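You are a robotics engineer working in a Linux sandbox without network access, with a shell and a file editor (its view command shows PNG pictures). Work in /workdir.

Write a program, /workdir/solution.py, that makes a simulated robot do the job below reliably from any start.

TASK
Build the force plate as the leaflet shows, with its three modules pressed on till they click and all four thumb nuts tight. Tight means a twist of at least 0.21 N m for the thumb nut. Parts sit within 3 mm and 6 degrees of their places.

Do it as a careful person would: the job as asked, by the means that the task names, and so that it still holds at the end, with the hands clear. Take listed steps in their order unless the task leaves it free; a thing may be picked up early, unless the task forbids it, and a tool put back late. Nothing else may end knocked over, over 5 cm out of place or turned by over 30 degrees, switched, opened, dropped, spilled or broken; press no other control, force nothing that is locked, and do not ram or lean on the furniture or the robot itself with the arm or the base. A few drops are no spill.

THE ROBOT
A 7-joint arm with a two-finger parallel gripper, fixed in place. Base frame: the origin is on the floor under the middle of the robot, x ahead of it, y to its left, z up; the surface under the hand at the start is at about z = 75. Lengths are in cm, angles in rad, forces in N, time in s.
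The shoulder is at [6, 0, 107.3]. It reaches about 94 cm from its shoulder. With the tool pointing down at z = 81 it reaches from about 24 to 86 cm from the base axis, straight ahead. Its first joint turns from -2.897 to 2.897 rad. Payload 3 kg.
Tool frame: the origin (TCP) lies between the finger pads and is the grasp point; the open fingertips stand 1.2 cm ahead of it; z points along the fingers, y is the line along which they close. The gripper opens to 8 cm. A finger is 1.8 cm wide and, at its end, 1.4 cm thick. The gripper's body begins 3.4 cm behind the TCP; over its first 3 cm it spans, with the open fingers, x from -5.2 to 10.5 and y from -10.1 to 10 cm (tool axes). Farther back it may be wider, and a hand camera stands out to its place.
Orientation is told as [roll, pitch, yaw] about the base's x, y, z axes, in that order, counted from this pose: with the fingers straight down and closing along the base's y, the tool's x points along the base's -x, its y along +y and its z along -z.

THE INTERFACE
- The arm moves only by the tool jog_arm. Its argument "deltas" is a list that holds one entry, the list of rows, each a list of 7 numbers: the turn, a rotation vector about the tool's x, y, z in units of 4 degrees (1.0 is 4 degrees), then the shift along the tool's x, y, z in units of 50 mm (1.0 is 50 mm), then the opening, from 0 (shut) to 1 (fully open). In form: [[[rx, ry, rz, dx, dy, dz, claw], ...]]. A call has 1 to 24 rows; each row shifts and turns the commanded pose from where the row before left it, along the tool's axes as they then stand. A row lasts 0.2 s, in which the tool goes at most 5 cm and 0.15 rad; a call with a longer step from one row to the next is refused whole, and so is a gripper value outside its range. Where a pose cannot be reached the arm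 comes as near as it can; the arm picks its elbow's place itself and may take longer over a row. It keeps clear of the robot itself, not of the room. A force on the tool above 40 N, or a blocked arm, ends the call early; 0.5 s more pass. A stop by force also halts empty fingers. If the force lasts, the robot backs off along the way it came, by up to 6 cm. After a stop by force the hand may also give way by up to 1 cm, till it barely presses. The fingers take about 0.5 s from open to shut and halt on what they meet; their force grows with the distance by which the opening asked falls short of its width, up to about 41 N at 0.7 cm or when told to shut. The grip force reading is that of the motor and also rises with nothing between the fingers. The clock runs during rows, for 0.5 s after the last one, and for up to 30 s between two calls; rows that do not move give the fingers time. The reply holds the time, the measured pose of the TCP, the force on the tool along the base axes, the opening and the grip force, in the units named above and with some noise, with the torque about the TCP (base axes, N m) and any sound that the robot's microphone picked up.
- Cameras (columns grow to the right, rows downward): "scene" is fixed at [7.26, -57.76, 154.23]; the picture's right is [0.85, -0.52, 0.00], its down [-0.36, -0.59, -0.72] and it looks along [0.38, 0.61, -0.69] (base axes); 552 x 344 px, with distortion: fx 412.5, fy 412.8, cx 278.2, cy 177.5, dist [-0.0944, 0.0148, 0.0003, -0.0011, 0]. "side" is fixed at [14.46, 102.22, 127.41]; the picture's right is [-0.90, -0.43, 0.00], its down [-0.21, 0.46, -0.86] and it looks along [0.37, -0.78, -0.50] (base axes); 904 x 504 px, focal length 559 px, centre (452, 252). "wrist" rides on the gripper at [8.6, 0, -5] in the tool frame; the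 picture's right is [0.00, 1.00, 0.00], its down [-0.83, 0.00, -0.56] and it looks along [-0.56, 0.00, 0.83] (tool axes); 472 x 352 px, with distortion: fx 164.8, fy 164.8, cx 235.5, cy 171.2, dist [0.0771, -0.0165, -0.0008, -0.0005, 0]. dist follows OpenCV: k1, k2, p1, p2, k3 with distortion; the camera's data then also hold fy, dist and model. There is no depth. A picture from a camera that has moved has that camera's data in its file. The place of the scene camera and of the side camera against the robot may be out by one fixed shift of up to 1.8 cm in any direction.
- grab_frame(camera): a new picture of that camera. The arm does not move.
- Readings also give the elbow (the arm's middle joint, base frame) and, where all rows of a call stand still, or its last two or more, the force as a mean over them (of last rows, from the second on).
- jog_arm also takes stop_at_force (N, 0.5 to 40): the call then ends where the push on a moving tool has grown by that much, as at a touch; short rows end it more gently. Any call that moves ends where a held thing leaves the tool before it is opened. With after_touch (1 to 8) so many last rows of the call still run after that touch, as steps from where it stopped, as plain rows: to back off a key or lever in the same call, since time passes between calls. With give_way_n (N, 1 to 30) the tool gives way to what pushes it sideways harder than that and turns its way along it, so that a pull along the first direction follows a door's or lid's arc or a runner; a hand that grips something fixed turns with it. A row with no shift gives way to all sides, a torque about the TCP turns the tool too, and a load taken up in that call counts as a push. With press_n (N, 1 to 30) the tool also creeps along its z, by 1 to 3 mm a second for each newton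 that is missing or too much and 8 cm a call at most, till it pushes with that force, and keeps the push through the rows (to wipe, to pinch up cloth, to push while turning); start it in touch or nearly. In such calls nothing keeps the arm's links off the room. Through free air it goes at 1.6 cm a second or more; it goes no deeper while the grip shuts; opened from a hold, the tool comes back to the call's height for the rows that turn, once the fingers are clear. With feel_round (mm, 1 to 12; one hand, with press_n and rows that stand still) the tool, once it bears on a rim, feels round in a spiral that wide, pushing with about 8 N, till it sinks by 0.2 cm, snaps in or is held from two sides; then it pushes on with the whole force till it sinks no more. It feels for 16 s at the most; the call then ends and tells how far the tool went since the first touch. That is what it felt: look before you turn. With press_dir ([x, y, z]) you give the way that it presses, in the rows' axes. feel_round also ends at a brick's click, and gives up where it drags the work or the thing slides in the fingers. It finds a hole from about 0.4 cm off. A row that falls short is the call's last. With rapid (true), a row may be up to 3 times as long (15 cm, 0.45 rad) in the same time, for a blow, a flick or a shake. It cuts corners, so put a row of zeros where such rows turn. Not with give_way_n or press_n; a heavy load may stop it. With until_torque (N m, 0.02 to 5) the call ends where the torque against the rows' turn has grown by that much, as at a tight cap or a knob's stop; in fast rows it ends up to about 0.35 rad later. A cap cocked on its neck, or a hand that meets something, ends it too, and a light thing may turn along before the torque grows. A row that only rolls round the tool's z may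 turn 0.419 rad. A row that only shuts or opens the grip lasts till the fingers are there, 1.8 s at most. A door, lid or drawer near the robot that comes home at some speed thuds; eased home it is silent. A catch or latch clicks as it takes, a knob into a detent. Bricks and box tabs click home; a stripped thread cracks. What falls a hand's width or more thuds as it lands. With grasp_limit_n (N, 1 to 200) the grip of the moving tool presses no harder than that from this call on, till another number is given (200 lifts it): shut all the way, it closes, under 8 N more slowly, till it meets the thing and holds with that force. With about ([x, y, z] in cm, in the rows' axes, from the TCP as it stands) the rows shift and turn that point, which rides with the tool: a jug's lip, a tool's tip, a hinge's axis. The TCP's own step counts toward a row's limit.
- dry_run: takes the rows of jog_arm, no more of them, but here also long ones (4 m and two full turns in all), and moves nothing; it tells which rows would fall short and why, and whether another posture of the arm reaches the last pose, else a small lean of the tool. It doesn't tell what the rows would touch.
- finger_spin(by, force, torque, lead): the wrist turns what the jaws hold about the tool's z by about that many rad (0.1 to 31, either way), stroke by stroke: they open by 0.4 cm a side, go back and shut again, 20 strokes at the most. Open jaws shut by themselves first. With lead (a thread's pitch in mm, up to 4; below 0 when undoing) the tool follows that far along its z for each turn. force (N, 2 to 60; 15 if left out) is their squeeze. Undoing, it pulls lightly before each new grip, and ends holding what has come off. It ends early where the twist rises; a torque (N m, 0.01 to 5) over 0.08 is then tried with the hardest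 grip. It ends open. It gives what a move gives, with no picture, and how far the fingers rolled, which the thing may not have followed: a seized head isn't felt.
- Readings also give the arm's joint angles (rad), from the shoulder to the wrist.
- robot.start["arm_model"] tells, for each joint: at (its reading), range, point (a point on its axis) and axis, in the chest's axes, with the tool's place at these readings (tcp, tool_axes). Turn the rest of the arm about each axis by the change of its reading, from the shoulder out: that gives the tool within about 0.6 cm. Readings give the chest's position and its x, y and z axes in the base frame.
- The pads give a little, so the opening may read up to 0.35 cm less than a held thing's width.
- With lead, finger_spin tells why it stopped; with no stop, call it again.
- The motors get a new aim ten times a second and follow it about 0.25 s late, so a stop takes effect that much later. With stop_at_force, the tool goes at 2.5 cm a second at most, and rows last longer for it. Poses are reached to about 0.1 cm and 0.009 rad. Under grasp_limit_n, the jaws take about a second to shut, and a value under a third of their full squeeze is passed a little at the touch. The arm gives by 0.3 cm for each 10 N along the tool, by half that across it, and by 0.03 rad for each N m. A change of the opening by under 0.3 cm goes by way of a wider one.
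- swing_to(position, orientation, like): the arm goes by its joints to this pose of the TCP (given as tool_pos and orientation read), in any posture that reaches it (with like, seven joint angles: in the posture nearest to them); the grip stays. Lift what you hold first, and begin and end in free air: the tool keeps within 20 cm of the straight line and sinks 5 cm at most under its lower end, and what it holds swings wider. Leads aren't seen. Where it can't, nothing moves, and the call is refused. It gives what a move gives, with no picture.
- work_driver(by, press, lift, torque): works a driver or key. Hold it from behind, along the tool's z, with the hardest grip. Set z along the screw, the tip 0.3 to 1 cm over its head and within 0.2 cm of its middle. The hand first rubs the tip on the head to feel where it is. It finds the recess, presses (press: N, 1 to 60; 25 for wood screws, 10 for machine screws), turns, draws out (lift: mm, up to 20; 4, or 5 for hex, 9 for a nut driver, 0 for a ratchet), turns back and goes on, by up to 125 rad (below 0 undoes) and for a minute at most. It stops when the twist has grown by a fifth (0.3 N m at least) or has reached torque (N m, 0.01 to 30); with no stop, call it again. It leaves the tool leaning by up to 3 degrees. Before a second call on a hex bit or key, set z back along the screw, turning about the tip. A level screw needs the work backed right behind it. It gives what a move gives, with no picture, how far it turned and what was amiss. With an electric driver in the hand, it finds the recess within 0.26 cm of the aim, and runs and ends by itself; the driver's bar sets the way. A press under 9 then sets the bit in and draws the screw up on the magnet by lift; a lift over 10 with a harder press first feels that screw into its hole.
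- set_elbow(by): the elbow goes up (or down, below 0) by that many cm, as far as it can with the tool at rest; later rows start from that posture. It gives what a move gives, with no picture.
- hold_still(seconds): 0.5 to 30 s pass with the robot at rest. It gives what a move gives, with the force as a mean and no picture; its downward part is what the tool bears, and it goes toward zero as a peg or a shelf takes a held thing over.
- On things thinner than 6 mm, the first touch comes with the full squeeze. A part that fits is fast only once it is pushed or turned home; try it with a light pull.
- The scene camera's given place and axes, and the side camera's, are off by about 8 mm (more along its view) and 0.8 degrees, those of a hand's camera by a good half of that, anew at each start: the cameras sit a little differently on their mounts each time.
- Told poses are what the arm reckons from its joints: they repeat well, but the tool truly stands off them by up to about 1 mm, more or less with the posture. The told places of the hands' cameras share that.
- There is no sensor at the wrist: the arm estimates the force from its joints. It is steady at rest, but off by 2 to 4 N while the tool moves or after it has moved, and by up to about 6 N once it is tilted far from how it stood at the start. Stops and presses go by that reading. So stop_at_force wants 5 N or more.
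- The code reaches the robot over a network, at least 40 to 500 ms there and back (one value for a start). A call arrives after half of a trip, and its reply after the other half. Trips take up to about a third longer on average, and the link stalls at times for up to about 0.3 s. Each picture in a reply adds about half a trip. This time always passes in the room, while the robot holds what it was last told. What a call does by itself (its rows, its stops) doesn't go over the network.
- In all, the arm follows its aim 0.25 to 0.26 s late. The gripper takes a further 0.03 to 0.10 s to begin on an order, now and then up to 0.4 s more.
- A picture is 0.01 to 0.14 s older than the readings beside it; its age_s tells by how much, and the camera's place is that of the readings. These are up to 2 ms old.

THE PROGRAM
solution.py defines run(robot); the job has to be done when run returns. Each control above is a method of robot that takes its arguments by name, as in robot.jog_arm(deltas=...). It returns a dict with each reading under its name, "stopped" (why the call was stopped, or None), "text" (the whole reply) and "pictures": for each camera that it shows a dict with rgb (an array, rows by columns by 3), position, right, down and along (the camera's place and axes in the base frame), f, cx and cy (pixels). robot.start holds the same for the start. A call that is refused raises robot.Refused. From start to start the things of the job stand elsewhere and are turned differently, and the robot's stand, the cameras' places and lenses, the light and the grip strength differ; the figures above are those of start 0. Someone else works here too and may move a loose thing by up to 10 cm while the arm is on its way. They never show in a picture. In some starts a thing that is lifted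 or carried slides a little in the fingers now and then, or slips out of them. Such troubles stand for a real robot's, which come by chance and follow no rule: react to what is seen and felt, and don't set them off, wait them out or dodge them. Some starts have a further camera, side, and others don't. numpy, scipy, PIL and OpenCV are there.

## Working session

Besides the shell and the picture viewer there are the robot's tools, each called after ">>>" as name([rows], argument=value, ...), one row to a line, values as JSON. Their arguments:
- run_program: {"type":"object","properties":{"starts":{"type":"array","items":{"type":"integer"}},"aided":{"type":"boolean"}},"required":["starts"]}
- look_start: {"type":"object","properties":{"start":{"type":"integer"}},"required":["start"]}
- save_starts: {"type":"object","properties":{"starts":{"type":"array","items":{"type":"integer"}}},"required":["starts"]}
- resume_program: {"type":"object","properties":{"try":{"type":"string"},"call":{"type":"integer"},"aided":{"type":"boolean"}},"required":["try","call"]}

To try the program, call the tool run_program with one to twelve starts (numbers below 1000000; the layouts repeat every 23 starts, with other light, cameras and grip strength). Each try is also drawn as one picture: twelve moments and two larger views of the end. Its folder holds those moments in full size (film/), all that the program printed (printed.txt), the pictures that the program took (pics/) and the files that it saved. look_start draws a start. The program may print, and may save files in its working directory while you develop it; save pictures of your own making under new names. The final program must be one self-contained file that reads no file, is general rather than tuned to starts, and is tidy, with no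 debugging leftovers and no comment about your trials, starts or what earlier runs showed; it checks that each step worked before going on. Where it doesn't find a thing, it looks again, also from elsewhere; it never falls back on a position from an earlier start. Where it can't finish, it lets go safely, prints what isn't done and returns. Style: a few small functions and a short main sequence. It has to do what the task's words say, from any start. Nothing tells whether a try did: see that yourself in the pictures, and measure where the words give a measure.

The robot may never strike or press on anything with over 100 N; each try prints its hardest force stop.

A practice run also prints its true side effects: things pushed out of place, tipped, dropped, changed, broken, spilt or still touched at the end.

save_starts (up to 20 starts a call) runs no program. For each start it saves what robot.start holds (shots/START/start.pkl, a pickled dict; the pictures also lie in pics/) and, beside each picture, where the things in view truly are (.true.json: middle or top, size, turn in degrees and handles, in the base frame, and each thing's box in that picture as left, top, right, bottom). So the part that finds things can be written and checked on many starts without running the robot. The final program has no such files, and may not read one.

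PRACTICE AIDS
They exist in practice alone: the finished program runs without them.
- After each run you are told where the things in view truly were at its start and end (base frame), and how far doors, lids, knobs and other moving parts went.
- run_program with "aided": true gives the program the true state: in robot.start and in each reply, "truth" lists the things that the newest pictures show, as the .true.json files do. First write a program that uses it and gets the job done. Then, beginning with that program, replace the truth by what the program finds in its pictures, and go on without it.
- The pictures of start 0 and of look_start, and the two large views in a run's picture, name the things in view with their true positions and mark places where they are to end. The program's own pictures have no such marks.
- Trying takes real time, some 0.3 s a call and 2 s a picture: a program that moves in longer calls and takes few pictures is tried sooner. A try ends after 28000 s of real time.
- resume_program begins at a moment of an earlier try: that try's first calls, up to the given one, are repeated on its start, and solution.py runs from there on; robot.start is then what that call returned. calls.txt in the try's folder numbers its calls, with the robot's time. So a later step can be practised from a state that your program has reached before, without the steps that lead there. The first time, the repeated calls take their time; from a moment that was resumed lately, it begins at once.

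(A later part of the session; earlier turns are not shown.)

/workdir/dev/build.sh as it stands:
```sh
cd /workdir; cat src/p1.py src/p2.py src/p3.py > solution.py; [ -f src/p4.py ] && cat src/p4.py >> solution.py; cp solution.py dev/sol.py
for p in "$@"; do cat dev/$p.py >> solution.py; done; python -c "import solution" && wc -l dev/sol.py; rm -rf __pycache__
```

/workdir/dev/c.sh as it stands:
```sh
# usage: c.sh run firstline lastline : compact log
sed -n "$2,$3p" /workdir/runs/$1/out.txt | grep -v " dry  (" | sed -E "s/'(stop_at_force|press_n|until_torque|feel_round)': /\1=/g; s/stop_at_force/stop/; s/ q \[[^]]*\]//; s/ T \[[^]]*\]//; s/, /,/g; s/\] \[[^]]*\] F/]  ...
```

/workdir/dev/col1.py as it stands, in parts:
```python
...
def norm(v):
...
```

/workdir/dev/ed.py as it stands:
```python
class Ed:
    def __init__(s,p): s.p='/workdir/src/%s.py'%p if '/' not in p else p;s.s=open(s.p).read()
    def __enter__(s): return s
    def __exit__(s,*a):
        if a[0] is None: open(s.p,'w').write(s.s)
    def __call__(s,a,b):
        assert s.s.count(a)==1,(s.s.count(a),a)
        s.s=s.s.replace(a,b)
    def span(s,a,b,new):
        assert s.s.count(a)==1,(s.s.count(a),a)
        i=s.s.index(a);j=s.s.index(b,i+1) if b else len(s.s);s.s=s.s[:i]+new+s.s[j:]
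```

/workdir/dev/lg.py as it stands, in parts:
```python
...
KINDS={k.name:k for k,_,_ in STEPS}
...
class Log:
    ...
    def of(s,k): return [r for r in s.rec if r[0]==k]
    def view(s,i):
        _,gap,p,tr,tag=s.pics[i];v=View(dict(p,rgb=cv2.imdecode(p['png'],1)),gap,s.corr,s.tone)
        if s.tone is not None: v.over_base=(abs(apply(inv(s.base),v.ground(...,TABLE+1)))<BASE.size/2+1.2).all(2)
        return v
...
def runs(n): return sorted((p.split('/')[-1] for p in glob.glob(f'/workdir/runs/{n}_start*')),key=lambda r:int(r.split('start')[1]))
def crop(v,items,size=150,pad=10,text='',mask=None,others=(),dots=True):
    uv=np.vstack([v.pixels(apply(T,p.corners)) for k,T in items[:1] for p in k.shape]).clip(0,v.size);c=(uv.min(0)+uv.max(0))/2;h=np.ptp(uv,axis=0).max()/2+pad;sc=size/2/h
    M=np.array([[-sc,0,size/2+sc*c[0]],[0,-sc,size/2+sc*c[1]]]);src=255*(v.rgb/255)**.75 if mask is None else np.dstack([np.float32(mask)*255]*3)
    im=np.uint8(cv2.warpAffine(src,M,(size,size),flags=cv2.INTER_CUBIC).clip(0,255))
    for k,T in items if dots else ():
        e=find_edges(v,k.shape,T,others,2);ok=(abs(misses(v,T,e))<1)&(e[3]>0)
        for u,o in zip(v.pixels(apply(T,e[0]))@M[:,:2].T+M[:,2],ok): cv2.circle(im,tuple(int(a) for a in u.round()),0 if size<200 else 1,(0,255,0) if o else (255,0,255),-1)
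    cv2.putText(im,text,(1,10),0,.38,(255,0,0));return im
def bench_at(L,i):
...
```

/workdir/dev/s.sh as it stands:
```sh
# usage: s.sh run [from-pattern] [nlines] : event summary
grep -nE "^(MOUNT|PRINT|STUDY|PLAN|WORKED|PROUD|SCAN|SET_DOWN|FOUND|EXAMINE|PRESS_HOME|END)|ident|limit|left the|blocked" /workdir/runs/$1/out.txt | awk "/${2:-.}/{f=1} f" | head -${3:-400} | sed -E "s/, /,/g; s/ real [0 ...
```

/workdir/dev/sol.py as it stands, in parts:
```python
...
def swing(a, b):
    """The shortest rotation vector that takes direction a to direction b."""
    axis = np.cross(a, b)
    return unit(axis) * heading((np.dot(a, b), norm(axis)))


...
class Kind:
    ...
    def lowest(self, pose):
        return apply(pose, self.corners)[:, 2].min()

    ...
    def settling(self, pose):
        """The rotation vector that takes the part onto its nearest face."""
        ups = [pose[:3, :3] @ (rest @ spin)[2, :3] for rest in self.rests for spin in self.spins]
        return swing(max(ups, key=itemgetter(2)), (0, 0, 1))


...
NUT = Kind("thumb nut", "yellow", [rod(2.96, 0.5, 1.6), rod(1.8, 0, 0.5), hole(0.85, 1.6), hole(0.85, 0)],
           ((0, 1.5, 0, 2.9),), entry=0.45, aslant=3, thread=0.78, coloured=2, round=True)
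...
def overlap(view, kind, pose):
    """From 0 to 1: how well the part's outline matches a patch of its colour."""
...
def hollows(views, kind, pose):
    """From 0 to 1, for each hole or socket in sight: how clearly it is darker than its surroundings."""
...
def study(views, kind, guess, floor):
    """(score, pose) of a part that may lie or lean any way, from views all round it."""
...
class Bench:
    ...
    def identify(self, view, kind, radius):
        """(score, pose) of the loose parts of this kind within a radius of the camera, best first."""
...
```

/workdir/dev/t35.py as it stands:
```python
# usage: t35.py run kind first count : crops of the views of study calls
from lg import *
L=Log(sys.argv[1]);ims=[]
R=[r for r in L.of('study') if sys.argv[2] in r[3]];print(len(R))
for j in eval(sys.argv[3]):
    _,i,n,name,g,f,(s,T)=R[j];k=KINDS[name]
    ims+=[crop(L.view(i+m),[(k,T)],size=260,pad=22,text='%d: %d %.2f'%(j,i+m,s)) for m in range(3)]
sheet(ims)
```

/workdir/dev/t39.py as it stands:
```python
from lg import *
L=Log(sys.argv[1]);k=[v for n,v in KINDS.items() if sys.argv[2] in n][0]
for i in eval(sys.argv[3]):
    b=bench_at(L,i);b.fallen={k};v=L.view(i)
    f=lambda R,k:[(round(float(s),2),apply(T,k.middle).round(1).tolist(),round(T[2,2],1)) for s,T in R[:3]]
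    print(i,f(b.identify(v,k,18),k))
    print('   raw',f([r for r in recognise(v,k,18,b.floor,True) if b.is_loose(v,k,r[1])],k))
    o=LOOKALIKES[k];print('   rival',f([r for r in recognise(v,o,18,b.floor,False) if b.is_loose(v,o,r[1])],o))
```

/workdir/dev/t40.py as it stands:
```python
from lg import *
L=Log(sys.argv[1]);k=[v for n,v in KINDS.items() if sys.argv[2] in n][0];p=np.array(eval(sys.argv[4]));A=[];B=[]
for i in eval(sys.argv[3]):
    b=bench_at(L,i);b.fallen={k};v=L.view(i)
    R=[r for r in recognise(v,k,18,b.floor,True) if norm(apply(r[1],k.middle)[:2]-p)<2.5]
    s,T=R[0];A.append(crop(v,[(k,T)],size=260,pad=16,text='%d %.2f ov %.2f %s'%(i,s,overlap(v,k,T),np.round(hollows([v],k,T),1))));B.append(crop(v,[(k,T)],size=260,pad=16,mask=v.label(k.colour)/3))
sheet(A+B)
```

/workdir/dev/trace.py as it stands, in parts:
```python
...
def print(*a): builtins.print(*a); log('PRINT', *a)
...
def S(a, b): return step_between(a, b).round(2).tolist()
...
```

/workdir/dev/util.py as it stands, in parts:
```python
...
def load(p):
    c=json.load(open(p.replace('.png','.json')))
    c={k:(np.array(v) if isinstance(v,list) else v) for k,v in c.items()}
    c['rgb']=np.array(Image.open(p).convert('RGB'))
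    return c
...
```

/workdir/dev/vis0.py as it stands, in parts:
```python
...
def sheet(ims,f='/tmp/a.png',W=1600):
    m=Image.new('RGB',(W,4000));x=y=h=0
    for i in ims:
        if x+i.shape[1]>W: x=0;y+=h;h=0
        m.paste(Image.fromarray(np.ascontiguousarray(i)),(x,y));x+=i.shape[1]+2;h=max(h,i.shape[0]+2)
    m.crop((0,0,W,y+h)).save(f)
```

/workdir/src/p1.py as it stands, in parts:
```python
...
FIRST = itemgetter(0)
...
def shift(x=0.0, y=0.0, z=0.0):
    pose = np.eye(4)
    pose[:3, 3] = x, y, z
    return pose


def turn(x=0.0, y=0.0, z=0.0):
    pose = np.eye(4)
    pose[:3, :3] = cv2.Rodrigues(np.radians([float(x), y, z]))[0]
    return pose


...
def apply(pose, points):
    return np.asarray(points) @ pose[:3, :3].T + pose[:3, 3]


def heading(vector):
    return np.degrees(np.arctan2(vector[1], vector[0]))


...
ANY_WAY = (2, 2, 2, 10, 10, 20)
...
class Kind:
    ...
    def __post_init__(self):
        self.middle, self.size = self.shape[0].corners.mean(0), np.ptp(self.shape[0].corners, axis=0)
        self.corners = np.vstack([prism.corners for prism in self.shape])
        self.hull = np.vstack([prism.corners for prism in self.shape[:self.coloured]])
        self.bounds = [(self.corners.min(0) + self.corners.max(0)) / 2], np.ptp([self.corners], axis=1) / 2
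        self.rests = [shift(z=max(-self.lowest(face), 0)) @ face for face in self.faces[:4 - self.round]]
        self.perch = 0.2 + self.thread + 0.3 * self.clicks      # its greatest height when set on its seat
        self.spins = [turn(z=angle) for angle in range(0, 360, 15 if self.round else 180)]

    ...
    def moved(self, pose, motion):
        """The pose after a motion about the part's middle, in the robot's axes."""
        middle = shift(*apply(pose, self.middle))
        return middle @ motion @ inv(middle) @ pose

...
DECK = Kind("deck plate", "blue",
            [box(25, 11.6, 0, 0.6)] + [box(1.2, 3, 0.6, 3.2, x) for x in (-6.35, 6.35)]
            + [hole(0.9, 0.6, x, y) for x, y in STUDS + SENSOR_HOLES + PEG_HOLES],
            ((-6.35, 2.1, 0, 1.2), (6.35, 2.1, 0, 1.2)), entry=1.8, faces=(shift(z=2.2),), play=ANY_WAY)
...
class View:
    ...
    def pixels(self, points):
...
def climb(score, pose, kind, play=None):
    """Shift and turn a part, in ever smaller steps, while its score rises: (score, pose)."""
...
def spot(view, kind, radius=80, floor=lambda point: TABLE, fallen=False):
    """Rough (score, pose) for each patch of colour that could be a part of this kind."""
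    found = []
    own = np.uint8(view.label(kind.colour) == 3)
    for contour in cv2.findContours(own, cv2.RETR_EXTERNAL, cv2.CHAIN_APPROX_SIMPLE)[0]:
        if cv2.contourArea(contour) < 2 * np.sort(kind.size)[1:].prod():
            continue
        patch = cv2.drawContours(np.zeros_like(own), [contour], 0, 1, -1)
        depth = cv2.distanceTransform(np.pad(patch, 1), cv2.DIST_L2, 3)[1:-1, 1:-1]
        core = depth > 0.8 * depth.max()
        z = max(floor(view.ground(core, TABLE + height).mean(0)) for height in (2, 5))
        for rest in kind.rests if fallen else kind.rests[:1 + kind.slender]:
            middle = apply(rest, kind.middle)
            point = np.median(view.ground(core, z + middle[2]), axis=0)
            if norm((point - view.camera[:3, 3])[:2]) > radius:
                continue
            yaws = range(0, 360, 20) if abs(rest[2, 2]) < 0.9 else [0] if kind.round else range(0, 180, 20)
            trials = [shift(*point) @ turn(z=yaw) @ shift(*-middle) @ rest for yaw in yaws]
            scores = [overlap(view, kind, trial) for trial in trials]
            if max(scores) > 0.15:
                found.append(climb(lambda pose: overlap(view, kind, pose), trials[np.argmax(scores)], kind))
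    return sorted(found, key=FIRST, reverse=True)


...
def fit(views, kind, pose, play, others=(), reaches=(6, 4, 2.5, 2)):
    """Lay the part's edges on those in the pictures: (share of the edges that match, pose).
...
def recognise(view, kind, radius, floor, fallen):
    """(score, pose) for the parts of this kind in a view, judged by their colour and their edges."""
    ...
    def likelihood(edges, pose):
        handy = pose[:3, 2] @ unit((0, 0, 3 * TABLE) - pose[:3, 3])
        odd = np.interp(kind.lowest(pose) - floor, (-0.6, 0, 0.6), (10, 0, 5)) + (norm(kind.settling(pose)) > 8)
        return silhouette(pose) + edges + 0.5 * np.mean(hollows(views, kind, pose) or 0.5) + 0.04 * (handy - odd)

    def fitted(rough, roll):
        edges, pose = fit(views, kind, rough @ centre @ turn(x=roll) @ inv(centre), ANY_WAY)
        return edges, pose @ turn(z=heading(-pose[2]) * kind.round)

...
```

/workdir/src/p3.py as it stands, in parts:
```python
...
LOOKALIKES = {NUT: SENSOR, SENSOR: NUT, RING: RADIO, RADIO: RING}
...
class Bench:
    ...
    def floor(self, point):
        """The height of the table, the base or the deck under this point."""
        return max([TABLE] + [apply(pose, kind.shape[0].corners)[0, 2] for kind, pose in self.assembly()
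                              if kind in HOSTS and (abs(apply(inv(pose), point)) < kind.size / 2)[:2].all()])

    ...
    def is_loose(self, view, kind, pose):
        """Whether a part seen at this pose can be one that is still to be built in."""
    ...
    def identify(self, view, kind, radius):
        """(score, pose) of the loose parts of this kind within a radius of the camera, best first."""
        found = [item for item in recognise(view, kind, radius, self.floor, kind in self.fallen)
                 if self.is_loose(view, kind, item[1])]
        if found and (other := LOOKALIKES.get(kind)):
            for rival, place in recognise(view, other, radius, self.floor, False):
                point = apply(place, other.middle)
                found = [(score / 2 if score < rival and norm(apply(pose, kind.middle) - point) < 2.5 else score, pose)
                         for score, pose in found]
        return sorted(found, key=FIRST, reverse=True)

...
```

View /tmp/a.png

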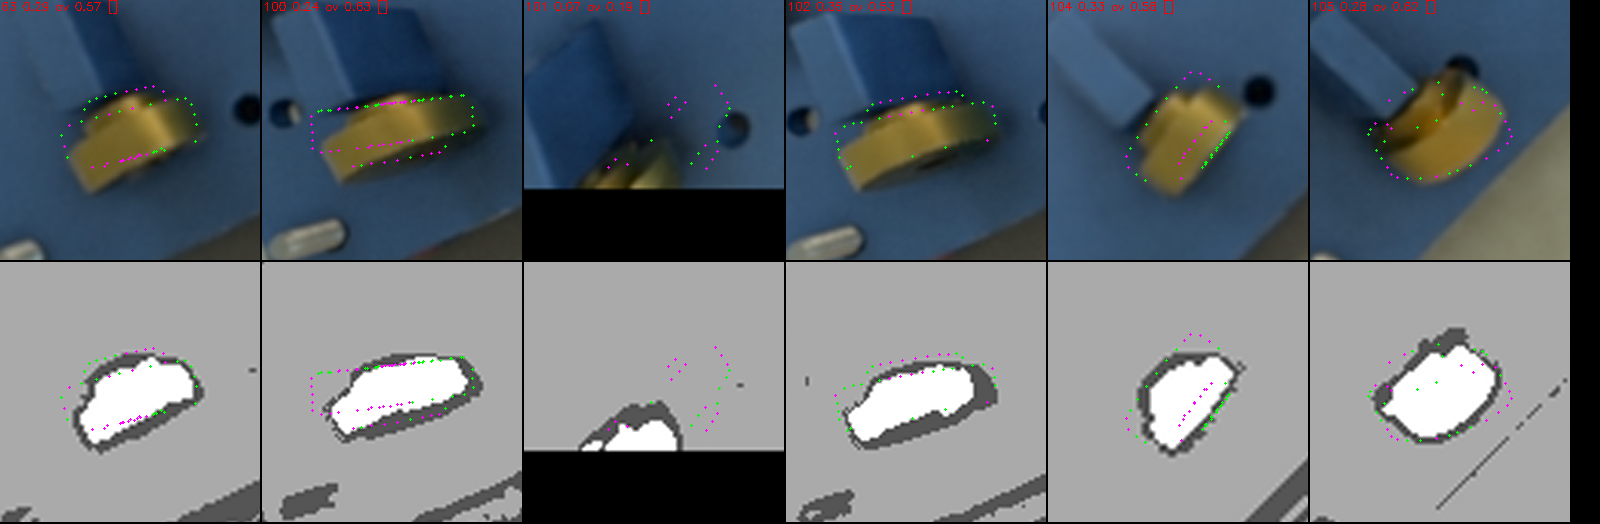

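```bash
cd /workdir/dev; cat > /tmp/e.py <<'E'
from ed import Ed
with Ed('p1') as e:
    e('''        self.middle, self.size = self.shape[0].corners.mean(0), np.ptp(self.shape[0].corners, axis=0)
''','')
    e('''        self.bounds = [''','''        self.middle, self.size = (self.hull.min(0) + self.hull.max(0)) / 2, np.ptp(self.hull, axis=0)
        self.bounds = [''')
with Ed('p3') as e:
    e.span('''        if found and (other := LOOKALIKES''','''        return sorted(found''','''        if found and (other := LOOKALIKES.get(kind)):
            for rival, place in recognise(view, other, radius, self.floor, False):
                found = [(score, pose) for score, pose in found
                         if rival < max(score, 0.55) or norm(apply(pose, kind.middle) - apply(place, other.middle)) > 2.5]
''')
E
PYTHONPATH=. python /tmp/e.py; bash build.sh trace skip; python t39.py 023_start73 nut "[63,100,102,104,105,106,110]" | sed 's/np.float64//g' | grep -v "^ "; rm -f /tmp/a.png; python t40.py 023_start73 nut "[63,100,101,102,104,105]" "41,50.5"
cat > /tmp/x.py <<'E'
from lg import *
L=Log('023_start73');v=L.view(102);u=np.int32(v.pixels(np.array([[41,50.4,80.5]]))[0])
np.set_printoptions(linewidth=200,suppress=True)
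for t in v.tones: print(t[u[1]-12:u[1]+13:2,u[0]].round(2))
E
cp /tmp/x.py x.py; python x.py
```

```text
1479 dev/sol.py
63 [(0.47, [41.0, 50.5, 80.5], (-0.0))]
100 [(0.32, [40.7, 50.6, 80.5], (-0.0))]
102 [(0.27, [40.8, 50.6, 80.5], (0.0))]
104 [(0.55, [40.9, 50.6, 80.5], (-0.0))]
105 [(0.28, [41.4, 50.9, 80.5], (0.0))]
106 []
110 [(0.26, [55.9, 34.4, 76.5], (-0.0))]
[-1.21 -1.44 -1.43 -1.   -0.51 -0.4  -0.4  -0.37 -0.33 -0.27 -0.22 -0.24 -0.66]
[-0.23 -0.12 -0.05  0.07  0.17  0.21  0.23  0.25  0.25  0.26  0.26  0.24  0.18]
[ 0.36  0.2   0.04 -0.28 -0.52 -0.72 -0.77 -0.77 -0.78 -0.79 -0.78 -0.63 -0.28]
```

View /tmp/a.png

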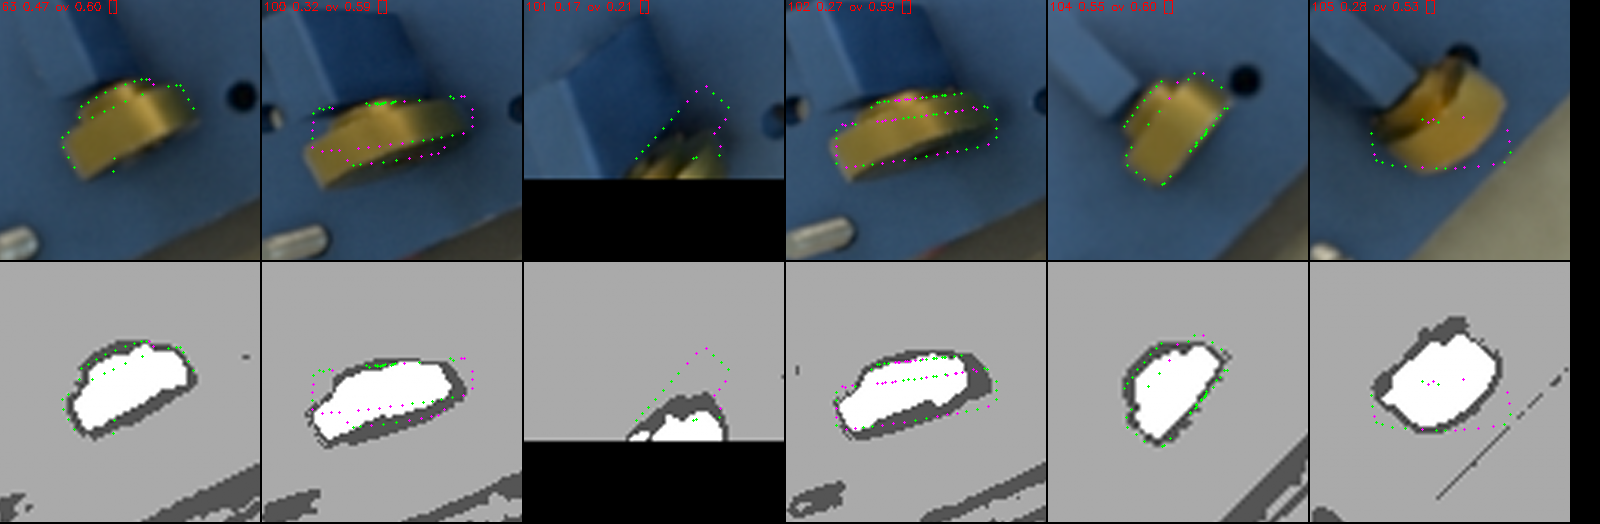

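```bash
cd /workdir/dev; cat > t41.py <<'E'
# candidates of study with their terms, for all logged studies
from lg import *
import sol
from multiprocessing import Pool
def cands(V,k,g,f):
    C=[];_fit=sol.fit
    def spy(*a,**kw):
        r=_fit(*a,**kw);C.append(r);return r
    sol.fit=spy;t=time.time();r=study(V,k,g,f);t=time.time()-t;sol.fit=_fit
    return r,[(e,np.mean([overlap(v,k,T) for v in V]),np.mean(hollows(V,k,T) or .5),k.lowest(T)-f,norm(k.settling(T)),T) for e,T in C],t
def one(run):
    L=Log(run);out=[]
    for j,(_,i,n,name,g,f,old) in enumerate(L.of('study')):
        if len(sys.argv)>1 and not any(a in name for a in sys.argv[1:]): continue
        k=KINDS[name];out.append((run,i,n,name,f,old,*cands([L.view(i+m) for m in range(n)],k,g,f)))
    return out
if __name__=='__main__':
    R=sum(Pool(2).map(one,runs('019')+runs('023'),1),[]);pickle.dump(R,open('/tmp/S.pkl','wb'))
    for run,i,n,name,f,(s0,T0),(s,T),C,t in R:
        k=KINDS[name];d=norm(swing(T0[:3,2],T[:3,2]))
        print(run[:3],run[9:],i,name.split()[-1],'%.2f>%.2f'%(s0,s),'up %.1f>%.1f'%(T0[2,2],T[2,2]),'low %.1f'%(k.lowest(T)-f),'*'*int(d>15),end=' | ')
E
OMP_NUM_THREADS=1 python t41.py nut; cat > x.py <<'E'
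from t41 import *
R=pickle.load(open('/tmp/S.pkl','rb'))
def show(C):
    for c in sorted(C,key=lambda c:-c[0]-c[1]-c[2]/2)[:16]: print(np.round(c[:5],2),c[5][:3,2].round(2))
print()
show([r for r in R if r[0]=='023_start72'][0][7])
L=Log('023_start73');V=[L.view(i) for i in (104,63,100,102,105)];b=bench_at(L,104);b.fallen={NUT}
r,C,t=cands(V,NUT,b.identify(V[2],NUT,18)[0][1],79);print(r[0],r[1][:3,2:].T.round(2));show(C)
E
python x.py
```

```text
019 9 58 nut 0.77>0.76 up 1.0>1.0 low 0.0  | 019 9 68 nut 0.76>0.76 up 1.0>1.0 low 0.0  | 019 9 78 nut 0.76>0.76 up 1.0>1.0 low -0.0  | 019 9 88 nut 0.74>0.73 up 1.0>1.0 low 0.0  | 019 48 86 nut 0.79>0.79 up 1.0>1.0 low 0.1  | 019 69 87 nut 0.79>0.79 up 1.0>1.0 low 0.1  | 019 69 97 nut 0.79>0.79 up 1.0>1.0 low 0.1  | 019 69 120 nut 0.67>0.74 up -1.0>-1.0 low 0.0  | 019 69 126 nut 0.77>0.76 up -1.0>-1.0 low 0.1  | 019 69 132 nut 0.67>0.66 up 0.0>0.0 low 0.1  | 019 69 138 nut 0.79>0.80 up 1.0>1.0 low 0.1  | 023 51 56 nut 0.75>0.75 up 1.0>1.0 low 0.0  | 023 51 65 nut 0.69>0.69 up 1.0>1.0 low 0.0  | 023 51 71 nut 0.77>0.77 up 1.0>1.0 low 0.0  | 023 70 50 nut 0.75>0.75 up 1.0>1.0 low 0.0  | 023 70 59 nut 0.74>0.74 up 1.0>1.0 low 0.1  | 023 70 68 nut 0.69>0.69 up 1.0>1.0 low 0.0  | 023 70 77 nut 0.72>0.73 up 1.0>1.0 low 0.1  | 023 72 48 nut 0.63>0.62 up 1.0>1.0 low -0.4  | 023 72 66 nut 0.78>0.78 up 1.0>1.0 low 0.1  | 023 72 75 nut 0.74>0.74 up 1.0>1.0 low 0.1  | 023 72 81 nut 0.73>0.73 up 1.0>1.0 low 0.1  | 023 72 90 nut 0.77>0.78 up 1.0>1.0 low 0.1  | 023 73 65 nut 0.75>0.75 up 1.0>1.0 low -0.0  | 023 73 74 nut 0.71>0.72 up 1.0>1.0 low -0.0  | 023 73 106 nut 0.42>0.32 up -0.2>0.0 low 0.1 * | 023 73 113 nut 0.42>0.29 up -0.2>0.0 low 0.1  | 023 73 120 nut 0.24>0.29 up 0.2>-0.0 low 0.0  | 023 73 126 nut 0.24>0.26 up -0.0>-0.2 low 0.1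 * | 023 73 132 nut 0.23>0.37 up 0.0>0.0 low -0.8  | 023 73 138 nut 0.19>0.23 up 0.0>0.0 low 0.2 * | 023 73 171 nut 0.36>0.27 up -0.2>-0.0 low 0.1 * | 023 73 178 nut 0.41>0.30 up 0.3>-0.0 low 0.1 * | 023 73 213 nut 0.24>0.23 up -0.0>-0.0 low 0.0  | 023 73 220 nut 0.27>0.28 up 0.2>-0.1 low -0.1 * | 023 73 226 nut 0.28>0.25 up -0.0>-0.0 low 0.2 * | 023 73 233 nut 0.24>0.30 up -0.3>-0.2 low -0.6  | 023 73 239 nut 0.25>0.25 up 0.2>-0.0 low 0.1  | 023 73 245 nut 0.27>0.38 up 0.2>-0.2 low -0.9 * | 023 73 252 nut 0.36>0.26 up -0.2>-0.0 low 0.1  | 
[ 0.81  0.76  1.   -0.41  1.55] [ 0.01 -0.02  1.  ]
[ 0.8   0.77  1.   -0.44  2.35] [-0.04  0.02  1.  ]
[ 0.66  0.76  1.   -0.23 14.55] [ 0.21 -0.14 -0.97]
[ 0.66  0.75  1.   -0.41 12.4 ] [ 0.18  0.11 -0.98]
[ 0.58  0.79  0.68 -0.93  8.43] [ 0.91 -0.41  0.1 ]
[ 0.64  0.8   0.39 -0.92  9.71] [ 0.89 -0.45  0.11]
[ 0.63  0.8   0.36 -0.92 10.09] [ 0.88 -0.45  0.12]
[ 0.62  0.76  0.29 -0.91  8.52] [ 0.01  0.99 -0.14]
[ 0.67  0.74  0.05 -0.92 20.83] [ 0.63  0.7  -0.34]
[ 0.66  0.73  0.07 -0.87 22.51] [ 0.57  0.73 -0.38]
[ 0.55  0.75  0.12 -1.11 27.94] [-0.77  0.43 -0.47]
[ 0.59  0.74  0.07 -1.2  26.9 ] [-0.76  0.47 -0.45]
[ 0.54  0.77  0.1  -0.91 10.  ] [ 0.04 -0.99 -0.15]
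[ 0.58  0.75  0.07 -1.19 27.58] [-0.75  0.46 -0.46]
[ 0.59  0.74  0.   -0.85  7.39] [-0.6 -0.8  0.1]
[ 0.54  0.74  0.   -0.86  6.86] [-0.58 -0.81  0.11]
0.5219698948663013 [[ 0.64  0.77 -0.  ]
 [40.43 49.96 80.56]]
[0.92 0.57 0.5  0.08 6.18] [ 0.64  0.77 -0.  ]
[0.86 0.57 0.5  0.06 4.42] [ 0.63  0.77 -0.01]
[0.59 0.56 0.5  0.07 4.76] [0.7  0.71 0.08]
[0.79 0.58 0.   0.04 5.88] [ 0.64  0.76 -0.05]
[ 0.5   0.54  0.5  -0.07  4.32] [-0.89 -0.45  0.02]
[0.47 0.56 0.5  0.24 5.7 ] [-0.89 -0.46  0.09]
[0.39 0.56 0.5  0.13 6.75] [-0.9  -0.43  0.08]
[0.38 0.56 0.5  0.17 5.02] [-0.9  -0.43  0.02]
[4.200e-01 4.500e-01 5.000e-01 1.000e-02 1.082e+01] [ 0.63 -0.76  0.19]
[0.44 0.45 0.   0.06 4.16] [ 0.44 -0.9  -0.03]
[4.700e-01 4.200e-01 0.000e+00 1.000e-02 3.758e+01] [-0.44  0.66  0.61]
[0.45 0.43 0.   0.09 3.06] [-0.41  0.91  0.02]
[ 0.42  0.42  0.    0.17 33.1 ] [ 0.45 -0.32 -0.84]
[0.38 0.45 0.   0.04 7.57] [-0.61  0.79  0.02]
[ 0.39  0.43  0.    0.21 33.84] [-0.33  0.45  0.83]
[ 0.4   0.42  0.   -0.15 39.58] [ 0.5  -0.59 -0.63]
```

```bash
cd /workdir/dev; cat > /tmp/e.py <<'E'
from ed import Ed
with Ed('p1') as e:
    e.span('''    def fitted(rough, roll):''','''    level = norm(kind.settling''','''    def fitted(start):
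        edges, pose = fit(views, kind, start, ANY_WAY)
        return edges, pose @ turn(z=heading(-pose[2]) * kind.round)

    def at_rest(pose):
        pose = kind.moved(pose, turn(*kind.settling(pose)))
        return shift(z=floor - kind.lowest(pose)) @ pose

    centre, middle = shift(*kind.middle), shift(*apply(climb(silhouette, guess, kind, ANY_WAY)[1], kind.middle))
    trials = sorted((middle @ turn(z=yaw) @ turn(y=pitch) @ turn(x=roll) @ inv(centre)
                     for yaw, pitch, roll in product(range(0, 360, 30), (0, 45, 90), (0, 45, 90))), key=silhouette)
    roughs = sorted((climb(silhouette, trial, kind, ANY_WAY) for trial in trials[:-30:-3]), key=FIRST)[-3:]
    rolls = (0,) if kind is DECK else (0, 90, 180, 270)
    starts = [rough @ centre @ turn(x=roll) @ inv(centre) for _, rough in roughs + [(0, guess)] for roll in rolls]
    edges, pose = max(map(fitted, [*starts, *map(at_rest, starts[-8:])]), key=lambda item: likelihood(*item))
''')
with Ed('p3') as e:
    e.span('''    def identify(self''','''    def examine''','''    def rivalry(self, view, kind, poses, radius=18):
        """For each pose, how well the part that looks like this kind fits there."""
        other = LOOKALIKES.get(kind)
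        rivals = recognise(view, other, radius, self.floor, False) if other and poses else []
        return [max((score for score, place in rivals if norm(apply(place, other.middle) - middle) < 2.5), default=0)
                for middle in (apply(pose, kind.middle) for pose in poses)]

    def identify(self, view, kind, radius):
        """(score, pose) of the loose parts of this kind within a radius of the camera, best first."""
        found = [item for item in recognise(view, kind, radius, self.floor, kind in self.fallen)
                 if self.is_loose(view, kind, item[1])]
        rivals = self.rivalry(view, kind, [pose for _, pose in found], radius)
        return [item for item, rival in zip(found, rivals) if rival < max(item[0], 0.55)]

''')
    e('''                score, pose = study([view, *filter(None, views)], kind, pose, self.floor(point))
''','''                views = [view, *filter(None, views)]
                score, pose = study(views, kind, pose, self.floor(point))
                score *= score > np.mean([self.rivalry(side, kind, [pose]) for side in views])
''')
E
PYTHONPATH=. python /tmp/e.py; bash build.sh trace skip; time OMP_NUM_THREADS=1 python t41.py > /tmp/o.txt; tr '|' '\n' < /tmp/o.txt | grep '\*' | grep -v "73 .* nut"
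```

```text
1489 dev/sol.py
 019 10 118 peg 0.13>0.08 up -0.0>0.3 low 0.0 * 
 019 21 171 peg 0.11>0.07 up 0.3>1.0 low -0.0 * 
 019 21 178 peg 0.09>0.06 up 0.8>0.0 low 0.1 * 
 019 21 186 peg 0.14>0.09 up 0.0>1.0 low 0.0 * 
 019 21 208 peg 0.06>0.07 up 1.0>-0.2 low -0.0 * 
 019 21 218 peg 0.05>0.06 up -0.0>0.0 low -0.0 * 
 023 72 122 peg 0.19>0.14 up 0.0>1.0 low -0.0 * 
 023 72 166 peg 0.18>0.17 up -0.5>-0.0 low 0.2 * 
real	5m5.243s
user	9m31.766s
sys	0m1.183s
```

```bash
cd /workdir/dev; for r in 65 70; do echo == $r; bash s.sh 023_start$r "MOUNT 10" 400 | awk '/MOUNT 12/{exit} {print}' | grep -vE "ident|EXAMINE|FOUND"; done
```

```text
== 65
724:MOUNT 10 vibration sensor t 874.3 call 538
732:PLAN vibration sensor 249 cost 0.0 [10.4,67.2,78.3,48.9,0.0,0.0] open 3.2 
742: #549 24 893.7 [56.53,36.13,85.94] [-0.002,0.004,2.227] F [-0.9,0.9,0.0] stopped in row 23: the held thing left the tool (4.9s)
743:PRINT vibration sensor: it slipped out of the fingers; trying again
770:STUDY vibration sensor 5 score 0.47 [62.83,29.66,76.07] [180.0,87.0,-68.3] low 0.04
773:PLAN vibration sensor 20 cost 28.7 [30.1,67.1,77.2,82.3,11.0,6.5] open 8.0 STAGE
779:PRINT vibration sensor: something is in the way of the fingers; trying again
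802:STUDY vibration sensor 5 score 0.46 [62.84,29.68,76.1] [-180.0,87.0,-68.1] low 0.07
805:PLAN vibration sensor 24 cost 28.9 [30.2,67.1,77.2,82.5,11.0,6.5] open 8.0 STAGE
811:PRINT vibration sensor: something is in the way of the fingers; trying again
834:STUDY vibration sensor 5 score 0.41 [62.84,29.7,76.11] [-180.0,87.0,-68.1] low 0.08
837:PLAN vibration sensor 23 cost 31.4 [30.2,67.2,77.2,83.1,20.8,5.2] open 8.0 STAGE
843:PRINT vibration sensor: something is in the way of the fingers; trying again
866:STUDY vibration sensor 5 score 0.46 [62.85,29.69,76.11] [180.0,87.0,-68.0] low 0.08
869:PLAN vibration sensor 29 cost 25.6 [30.2,67.1,77.2,83.3,20.8,5.3] open 8.0 STAGE
878:PRINT vibration sensor: the fingers did not get a good hold; trying again
901:STUDY vibration sensor 5 score 0.64 [60.33,31.0,76.07] [-180.0,87.0,-171.6] low 0.04
904:PLAN vibration sensor 83 cost 10.3 [26.7,64.8,76.6,161.8,9.4,28.5] open 8.0 
912:PRINT vibration sensor: it slipped out of the fingers; trying again
939:STUDY vibration sensor 5 score 0.59 [60.72,30.59,76.1] [180.0,87.0,-123.4] low 0.08
942:PLAN vibration sensor 2 cost 84.2 [30.5,65.6,77.2,29.0,23.2,-10.3] open 3.0 STAGE
950:SET_DOWN 10 t 1131.5 call 700
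979:STUDY vibration sensor 5 score 0.70 [55.05,13.0,76.08] [180.0,87.0,-89.0] low 0.05
982:PLAN vibration sensor 83 cost 8.1 [18.4,51.6,76.8,71.1,-36.8,16.1] open 3.4 
1000:WORKED vibration sensor 0.03 [-0.01,0.03,-0.05,0.17,-0.0,0.06]
1005:PROUD vibration sensor 0.02 [0.66,0.68]
1006:MOUNT 11 vibration sensor t 1192.9 call 739
1025:STUDY vibration sensor 5 score 0.76 [72.76,-0.25,75.02] [-0.0,0.0,-138.7] low 0.02
1028:PLAN vibration sensor 254 cost 0.0 [-0.2,66.8,78.3,41.5,0.0,0.0] open 3.2 
1038: #763 24 1236.0 [66.33,17.63,85.96] [-0.004,-0.002,0.37] F [-1.2,0.2,-0.4] stopped in row 14: the held thing left the tool (3.3s)
1039:PRINT vibration sensor: it slipped out of the fingers; trying again
1065:STUDY vibration sensor 5 score 0.71 [72.47,-3.15,76.07] [180.0,87.0,-80.3] low 0.04
1068:PLAN vibration sensor 97 cost 3.6 [0.1,65.9,76.6,99.6,-39.4,-6.7] open 3.2 
1089:WORKED vibration sensor 0.20 [0.07,0.01,-0.42,0.34,0.36,0.09]
1094:PROUD vibration sensor 0.07 [0.56,0.52]
== 70
732:MOUNT 10 vibration sensor t 900.6 call 553
740:PLAN vibration sensor 261 cost 0.0 [8.5,62.6,78.3,48.8,-0.0,-0.0] open 3.2 
748:PRINT vibration sensor: it slipped out of the fingers; trying again
774:STUDY vibration sensor 5 score 0.69 [66.33,10.46,76.06] [180.0,87.0,-44.0] low 0.04
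777:PLAN vibration sensor 77 cost 3.2 [12.4,59.4,76.6,123.6,-33.3,-22.1] open 3.2 
795:WORKED vibration sensor 0.11 [-0.08,0.0,-0.08,-0.18,-0.28,0.05]
800:PROUD vibration sensor 0.03 [0.67,0.44]
801:MOUNT 11 vibration sensor t 968.5 call 598
822:STUDY vibration sensor 5 score 0.72 [61.46,40.77,74.96] [0.0,0.0,-133.8] low -0.04
825:PLAN vibration sensor 57 cost 0.0 [36.3,68.8,78.3,69.8,-0.0,-0.0] open 3.2 
833:PRINT vibration sensor: it slipped out of the fingers; trying again
859:STUDY vibration sensor 5 score 0.56 [60.29,39.81,76.1] [180.0,87.0,12.5] low 0.07
862:PLAN vibration sensor 11 cost 41.9 [39.5,65.5,77.2,152.2,11.7,5.2] open 8.0 STAGE
868: #648 1 1045.6 [56.93,41.87,77.48] [-0.138,-0.168,-2.93] F [0.2,2.6,-0.5] stopped in row 1: the force on the tool passed its limit at 40 N (the re
870:PRINT vibration sensor: it slipped out of the fingers; trying again
873: #651 3 1053.6 [56.5,41.73,80.78] [-0.097,-0.107,-2.929] F [9.9,1.2,-26.1] stopped in row 2: the force on the tool passed its limit at 40 N (the r
874: #652 5 1054.8 [56.26,41.97,83.42] [-0.073,-0.047,-2.93] F [1.1,0.6,1.7] stopped in row 4: the force on the tool passed its limit at 42 N (the rea
897:STUDY vibration sensor 5 score 0.72 [61.65,39.59,76.05] [-180.0,87.0,-39.5] low 0.03
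900:PLAN vibration sensor 157 cost 2.0 [38.1,67.5,76.3,-77.6,0.0,-0.0] open 3.2 STAGE
909:SET_DOWN 11 t 1102.0 call 678
911: #680 24 1106.7 [67.05,12.15,84.1] [0.005,0.004,-0.997] F [0.1,-0.1,-0.1] stopped in row 21: the held thing left the tool (4.4s)
912:PRINT vibration sensor: it slipped out of the fingers; trying again
938:STUDY vibration sensor 5 score 0.69 [68.56,16.75,76.06] [-180.0,87.0,-53.6] low 0.04
941:PLAN vibration sensor 74 cost 3.6 [17.8,63.6,76.6,-71.4,-28.4,-9.6] open 3.2 
959:WORKED vibration sensor -0.01 [-0.01,-0.07,-0.0,0.32,0.14,-0.3]
964:PROUD vibration sensor 0.14 [0.89,0.9]
```

```bash
cd /workdir/dev; tr '|' '\n' < /tmp/o.txt | grep -E "023 72 48|023 72 1"; bash c.sh 023_start65 773 779;  bash c.sh 023_start65 869 878; bash c.sh 023_start65 904 912; bash c.sh 023_start70 740 748;  bash c.sh 023_start70 862 875; rm -f /tmp/a.png; python t35.py 023_start65 sensor "[0,4]"; cp /tmp/a.png /tmp/b.png;  python t35.py 023_start70 sensor "[1,2]"; python - <<'E'
from PIL import Image
a,b=Image.open('/tmp/b.png'),Image.open('/tmp/a.png');c=Image.new('RGB',(a.width,a.height+b.height));c.paste(a,(0,0));c.paste(b,(0,a.height));c.save('/tmp/a.png')
E
```

```text
 023 72 48 nut 0.63>0.63 up 1.0>1.0 low -0.4  
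 023 72 112 peg 0.62>0.64 up 1.0>1.0 low 0.0  
 023 72 122 peg 0.19>0.14 up 0.0>1.0 low -0.0 * 
 023 72 128 peg 0.66>0.66 up 1.0>1.0 low 0.0  
 023 72 136 peg 0.65>0.66 up 1.0>1.0 low 0.0  
 023 72 145 peg 0.15>0.15 up 0.0>0.0 low 0.0  
 023 72 166 peg 0.18>0.17 up -0.5>-0.0 low 0.2 * 
PLAN vibration sensor 20 cost [30.1,67.1,77.2,82.3,11.0,6.5] open 8.0 STAGE
 #573 16 [64.09,33.72,81.61] F [-1.5,2.6,1.7] g 7.99 0.0 
P87 
 #575 10 {stop=10} [64.19,33.77,78.81] F [-1.0,-0.2,2.8] g 7.99 0.2 @ 9: FORCE 
 short 1.68
PRINT vibration sensor: something is in the way of the fingers; trying again
PLAN vibration sensor 29 cost [30.2,67.1,77.2,83.3,20.8,5.3] open 8.0 STAGE
 #642 17 [64.12,33.78,81.75] F [0.1,0.9,1.2] g 7.99 0.1 
P105 
 #644 10 {stop=10} [64.07,33.77,77.22] F [-1.1,1.1,0.6] g 7.99 0.0 
 short -0.00
 #645 1 [64.03,33.79,77.23] F [-2.0,1.5,0.7] g 0.0 28.0 
 #646 1 [64.03,33.79,77.24] F [-1.8,1.0,0.7] g 0.99 0.1 
 #647 3 [64.07,33.74,82.2] F [-1.2,1.5,-0.6] g 0.99 0.0 
PRINT vibration sensor: the fingers did not get a good hold; trying again
PLAN vibration sensor 83 cost [26.7,64.8,76.6,161.8,9.4,28.5] open 8.0 
 #668 10 [63.92,29.13,81.19] F [-1.1,0.1,0.6] g 7.99 0.1 
P111 
 #670 10 {stop=10} [63.78,29.13,76.53] F [-1.1,-0.6,1.1] g 7.99 0.1 
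 short -0.07
 #671 1 [63.79,29.12,76.54] F [-0.8,-0.3,1.3] g 1.55 36.0 
 #672 5 [63.85,29.11,81.59] F [-1.3,0.4,0.6] g 0.0 18.6 
PRINT vibration sensor: it slipped out of the fingers; trying again
PLAN vibration sensor 261 cost [8.5,62.6,78.3,48.8,-0.0,-0.0] open 3.2 
 #558 8 [67.87,9.2,82.79] F [1.2,0.2,0.2] g 3.19 0.1 
P87 
 #560 9 {stop=10} [67.86,9.22,78.37] F [1.9,1.3,1.3] g 3.19 0.0 
 short 0.07
 #561 1 [67.85,9.21,78.37] F [0.7,1.2,0.7] g 1.6 43.7 
 #562 5 [67.87,9.16,83.32] F [1.3,0.5,-2.4] g 0.0 32.6 
PRINT vibration sensor: it slipped out of the fingers; trying again
PLAN vibration sensor 11 cost [39.5,65.5,77.2,152.2,11.7,5.2] open 8.0 STAGE
 #645 8 [56.43,41.64,81.58] F [0.8,0.9,0.2] g 7.94 0.1 
P109 
 #647 10 {stop=10} [56.53,41.6,77.11] F [0.6,1.2,-0.9] g 7.94 0.1 
 short -0.00
 #648 1 [56.93,41.87,77.48] F [0.2,2.6,-0.5] g 1.82 0.0 @ 1: the force on the tool passed its limit at 40 N (the readings are from after the stop) 
 #649 5 [56.33,41.93,81.01] F [-5.5,3.3,-36.7] g 0.0 31.4 
PRINT vibration sensor: it slipped out of the fingers; trying again
PUT_BACK 11 t 1047.1 real 1705 call 649
 #650 1 [56.42,41.93,81.18] F [-5.3,3.4,-33.0] g 0.0 0.1 
 #651 3 [56.5,41.73,80.78] F [9.9,1.2,-26.1] g 0.0 0.1 @ 2: the force on the tool passed its limit at 40 N (the readings are from after the stop) 
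 #652 5 [56.26,41.97,83.42] F [1.1,0.6,1.7] g 0.27 0.1 @ 4: the force on the tool passed its limit at 42 N (the readings are from after the stop) 
EXAMINE vibration sensor [56.3 41.9 75. ] real 1758
9
5
```

View /tmp/a.png

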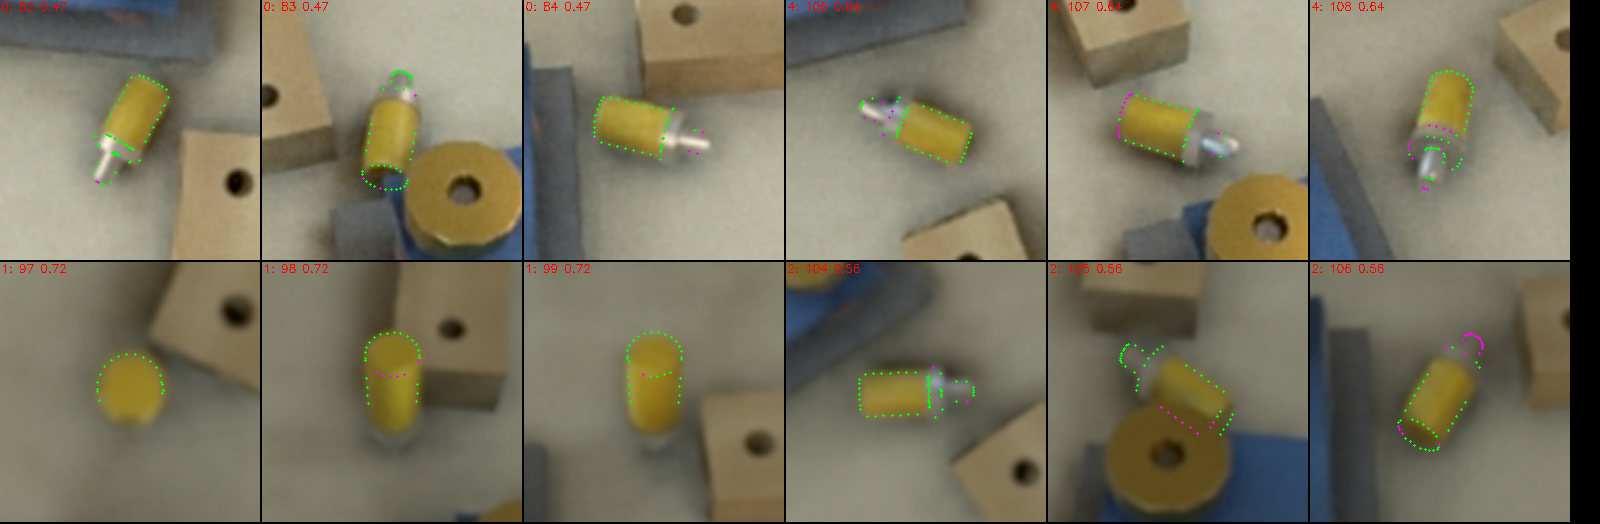

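```bash
cd /workdir/dev; cat > x.py <<'E'
from t41 import *
np.set_printoptions(suppress=True)
R=pickle.load(open('/tmp/S.pkl','rb'))
ims=[]
for run,i in (('023_start72',48),('019_start69',120),('019_start69',126)):
    r=[r for r in R if r[0]==run and r[1]==i][0];C=sorted(r[7],key=lambda c:-c[0]-c[1]-c[2]/2)
    for c in C[:6]: print(np.round(c[:5],2),c[5][:3,2].round(2))
    print();L=Log(run);T=[c for c in C if c[5][2,2]<-.99][0][5]
    ims+=[crop(L.view(i+m),[(NUT,T)],size=310,pad=8) for m in range(5)]
sheet(ims[:10])
lows={}
for run,i,n,name,f,_,(s,T),C,t in R:
    if s>.42: lows.setdefault(name,[]).append(round(float(KINDS[name].lowest(T)-f),2))
for k,v in lows.items(): print(k,sorted(v))
print(np.mean([r[-1] for r in R]))
E
rm -f /tmp/a.png; python x.py
```

```text
[ 0.83  0.76  1.   -0.42  1.43] [ 0.01 -0.02  1.  ]
[ 0.81  0.76  1.   -0.41  1.05] [-0.   -0.02  1.  ]
[ 0.81  0.76  1.   -0.41  1.55] [ 0.01 -0.02  1.  ]
[ 0.8   0.77  1.   -0.44  2.35] [-0.04  0.02  1.  ]
[ 0.66  0.76  1.   -0.23 14.55] [ 0.21 -0.14 -0.97]
[ 0.66  0.75  1.   -0.41 12.4 ] [ 0.18  0.11 -0.98]
Traceback (most recent call last):
  File "/workdir/dev/x.py", line 8, in <module>
    print();L=Log(run);T=[c for c in C if c[5][2,2]<-.99][0][5]
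                         ~~~~~~~~~~~~~~~~~~~~~~~~~~~~~~~~^^^
IndexError: list index out of range
```

View /tmp/a.png

```text
The path /tmp/a.png does not exist. Please provide a valid path.
```

```bash
cd /workdir/dev; cat > x.py <<'E'
from t41 import *
np.set_printoptions(suppress=True)
R=pickle.load(open('/tmp/S.pkl','rb'))
ims=[]
for run,i in (('023_start72',48),('019_start69',120),('019_start69',126)):
    r=[r for r in R if r[0]==run and r[1]==i][0];C=sorted(r[7],key=lambda c:-c[0]-c[1]-c[2]/2)
    for c in r[7][-8:] if i==48 else C[:3]: print(np.round(c[:5],2),c[5][:3,2].round(2))
    L=Log(run);T=shift(*apply(C[0][5],NUT.middle)[:2],r[4]+1.6)@turn(x=180);V=[L.view(i+m) for m in range(5)]
    e,T=fit(V,NUT,T,ANY_WAY);print(e,T[:3,2:].T.round(2),NUT.lowest(T)-r[4],np.mean([overlap(v,NUT,T) for v in V]))
    ims+=[crop(v,[(NUT,T)],size=310,pad=8) for v in V]
sheet(ims[:10])
lows={}
for run,i,n,name,f,_,(s,T),C,t in R:
    if s>.42: lows.setdefault(name,[]).append(round(float(KINDS[name].lowest(T)-f),2))
for k,v in lows.items(): print(k,len(v),sorted(v)[:3],sorted(v)[-4:])
print(np.mean([r[-1] for r in R]))
E
rm -f /tmp/a.png; python x.py
```

```text
[ 0.64  0.77  0.21 -0.95 10.35] [ 0.91 -0.37 -0.17]
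[ 0.56  0.75  0.12 -0.69 22.64] [ 0.38  0.04 -0.92]
[ 0.46  0.71  0.31 -0.6   7.95] [-0.95  0.29  0.13]
[ 0.83  0.76  1.   -0.42  1.43] [ 0.01 -0.02  1.  ]
[ 0.6   0.74  1.   -0.57 16.15] [ 0.26  0.1  -0.96]
[ 0.44  0.57  0.35 -0.04  4.53] [-0.08  1.    0.04]
[ 0.81  0.76  1.   -0.41  1.05] [-0.   -0.02  1.  ]
[ 0.47  0.59  0.25 -0.26 15.4 ] [-0.03 -0.97  0.25]
0.8405172413793104 [[ 0.07  0.05 -1.  ]
 [61.16 23.06 76.66]] -0.06268625574092823 0.7658791821201565
[0.97 0.77 1.   0.03 0.36] [ 0.01 -0.   -1.  ]
[0.96 0.77 1.   0.03 0.52] [ 0.01  0.   -1.  ]
[0.95 0.77 1.   0.03 0.5 ] [ 0.01 -0.   -1.  ]
0.9497716894977168 [[ 0.   -0.   -1.  ]
 [73.12 17.49 76.65]] 0.040890195902989035 0.7686018081563312
[0.97 0.8  1.   0.03 1.82] [ 0.02 -0.02 -1.  ]
[0.95 0.8  1.   0.03 1.9 ] [ 0.03 -0.02 -1.  ]
[0.95 0.8  1.   0.03 1.63] [ 0.02 -0.01 -1.  ]
0.9660194174757282 [[  0.02  -0.02  -1.  ]
 [ 47.98 -30.99  76.67]] 0.029447685905736876 0.8007100291173519
thumb nut 25 [-0.4, -0.01, -0.01] [0.11, 0.11, 0.12, 0.13]
fence peg 31 [-0.08, -0.05, -0.05] [0.11, 0.11, 0.13, 0.13]
battery module 14 [-0.22, -0.07, -0.05] [0.26, 0.27, 0.28, 0.33]
amplifier module 4 [-0.06, -0.03, -0.0] [-0.06, -0.03, -0.0, 0.03]
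vibration sensor 29 [-0.07, -0.06, -0.05] [0.07, 0.07, 0.08, 0.08]
radio module 1 [-0.15] [-0.15]
deck plate 1 [0.01] [0.01]
load ring 11 [0.04, 0.05, 0.06] [0.1, 0.11, 0.12, 0.2]
pine test piece 1 [-0.07] [-0.07]
backing board 1 [-0.03] [-0.03]
3.711707304967077
```

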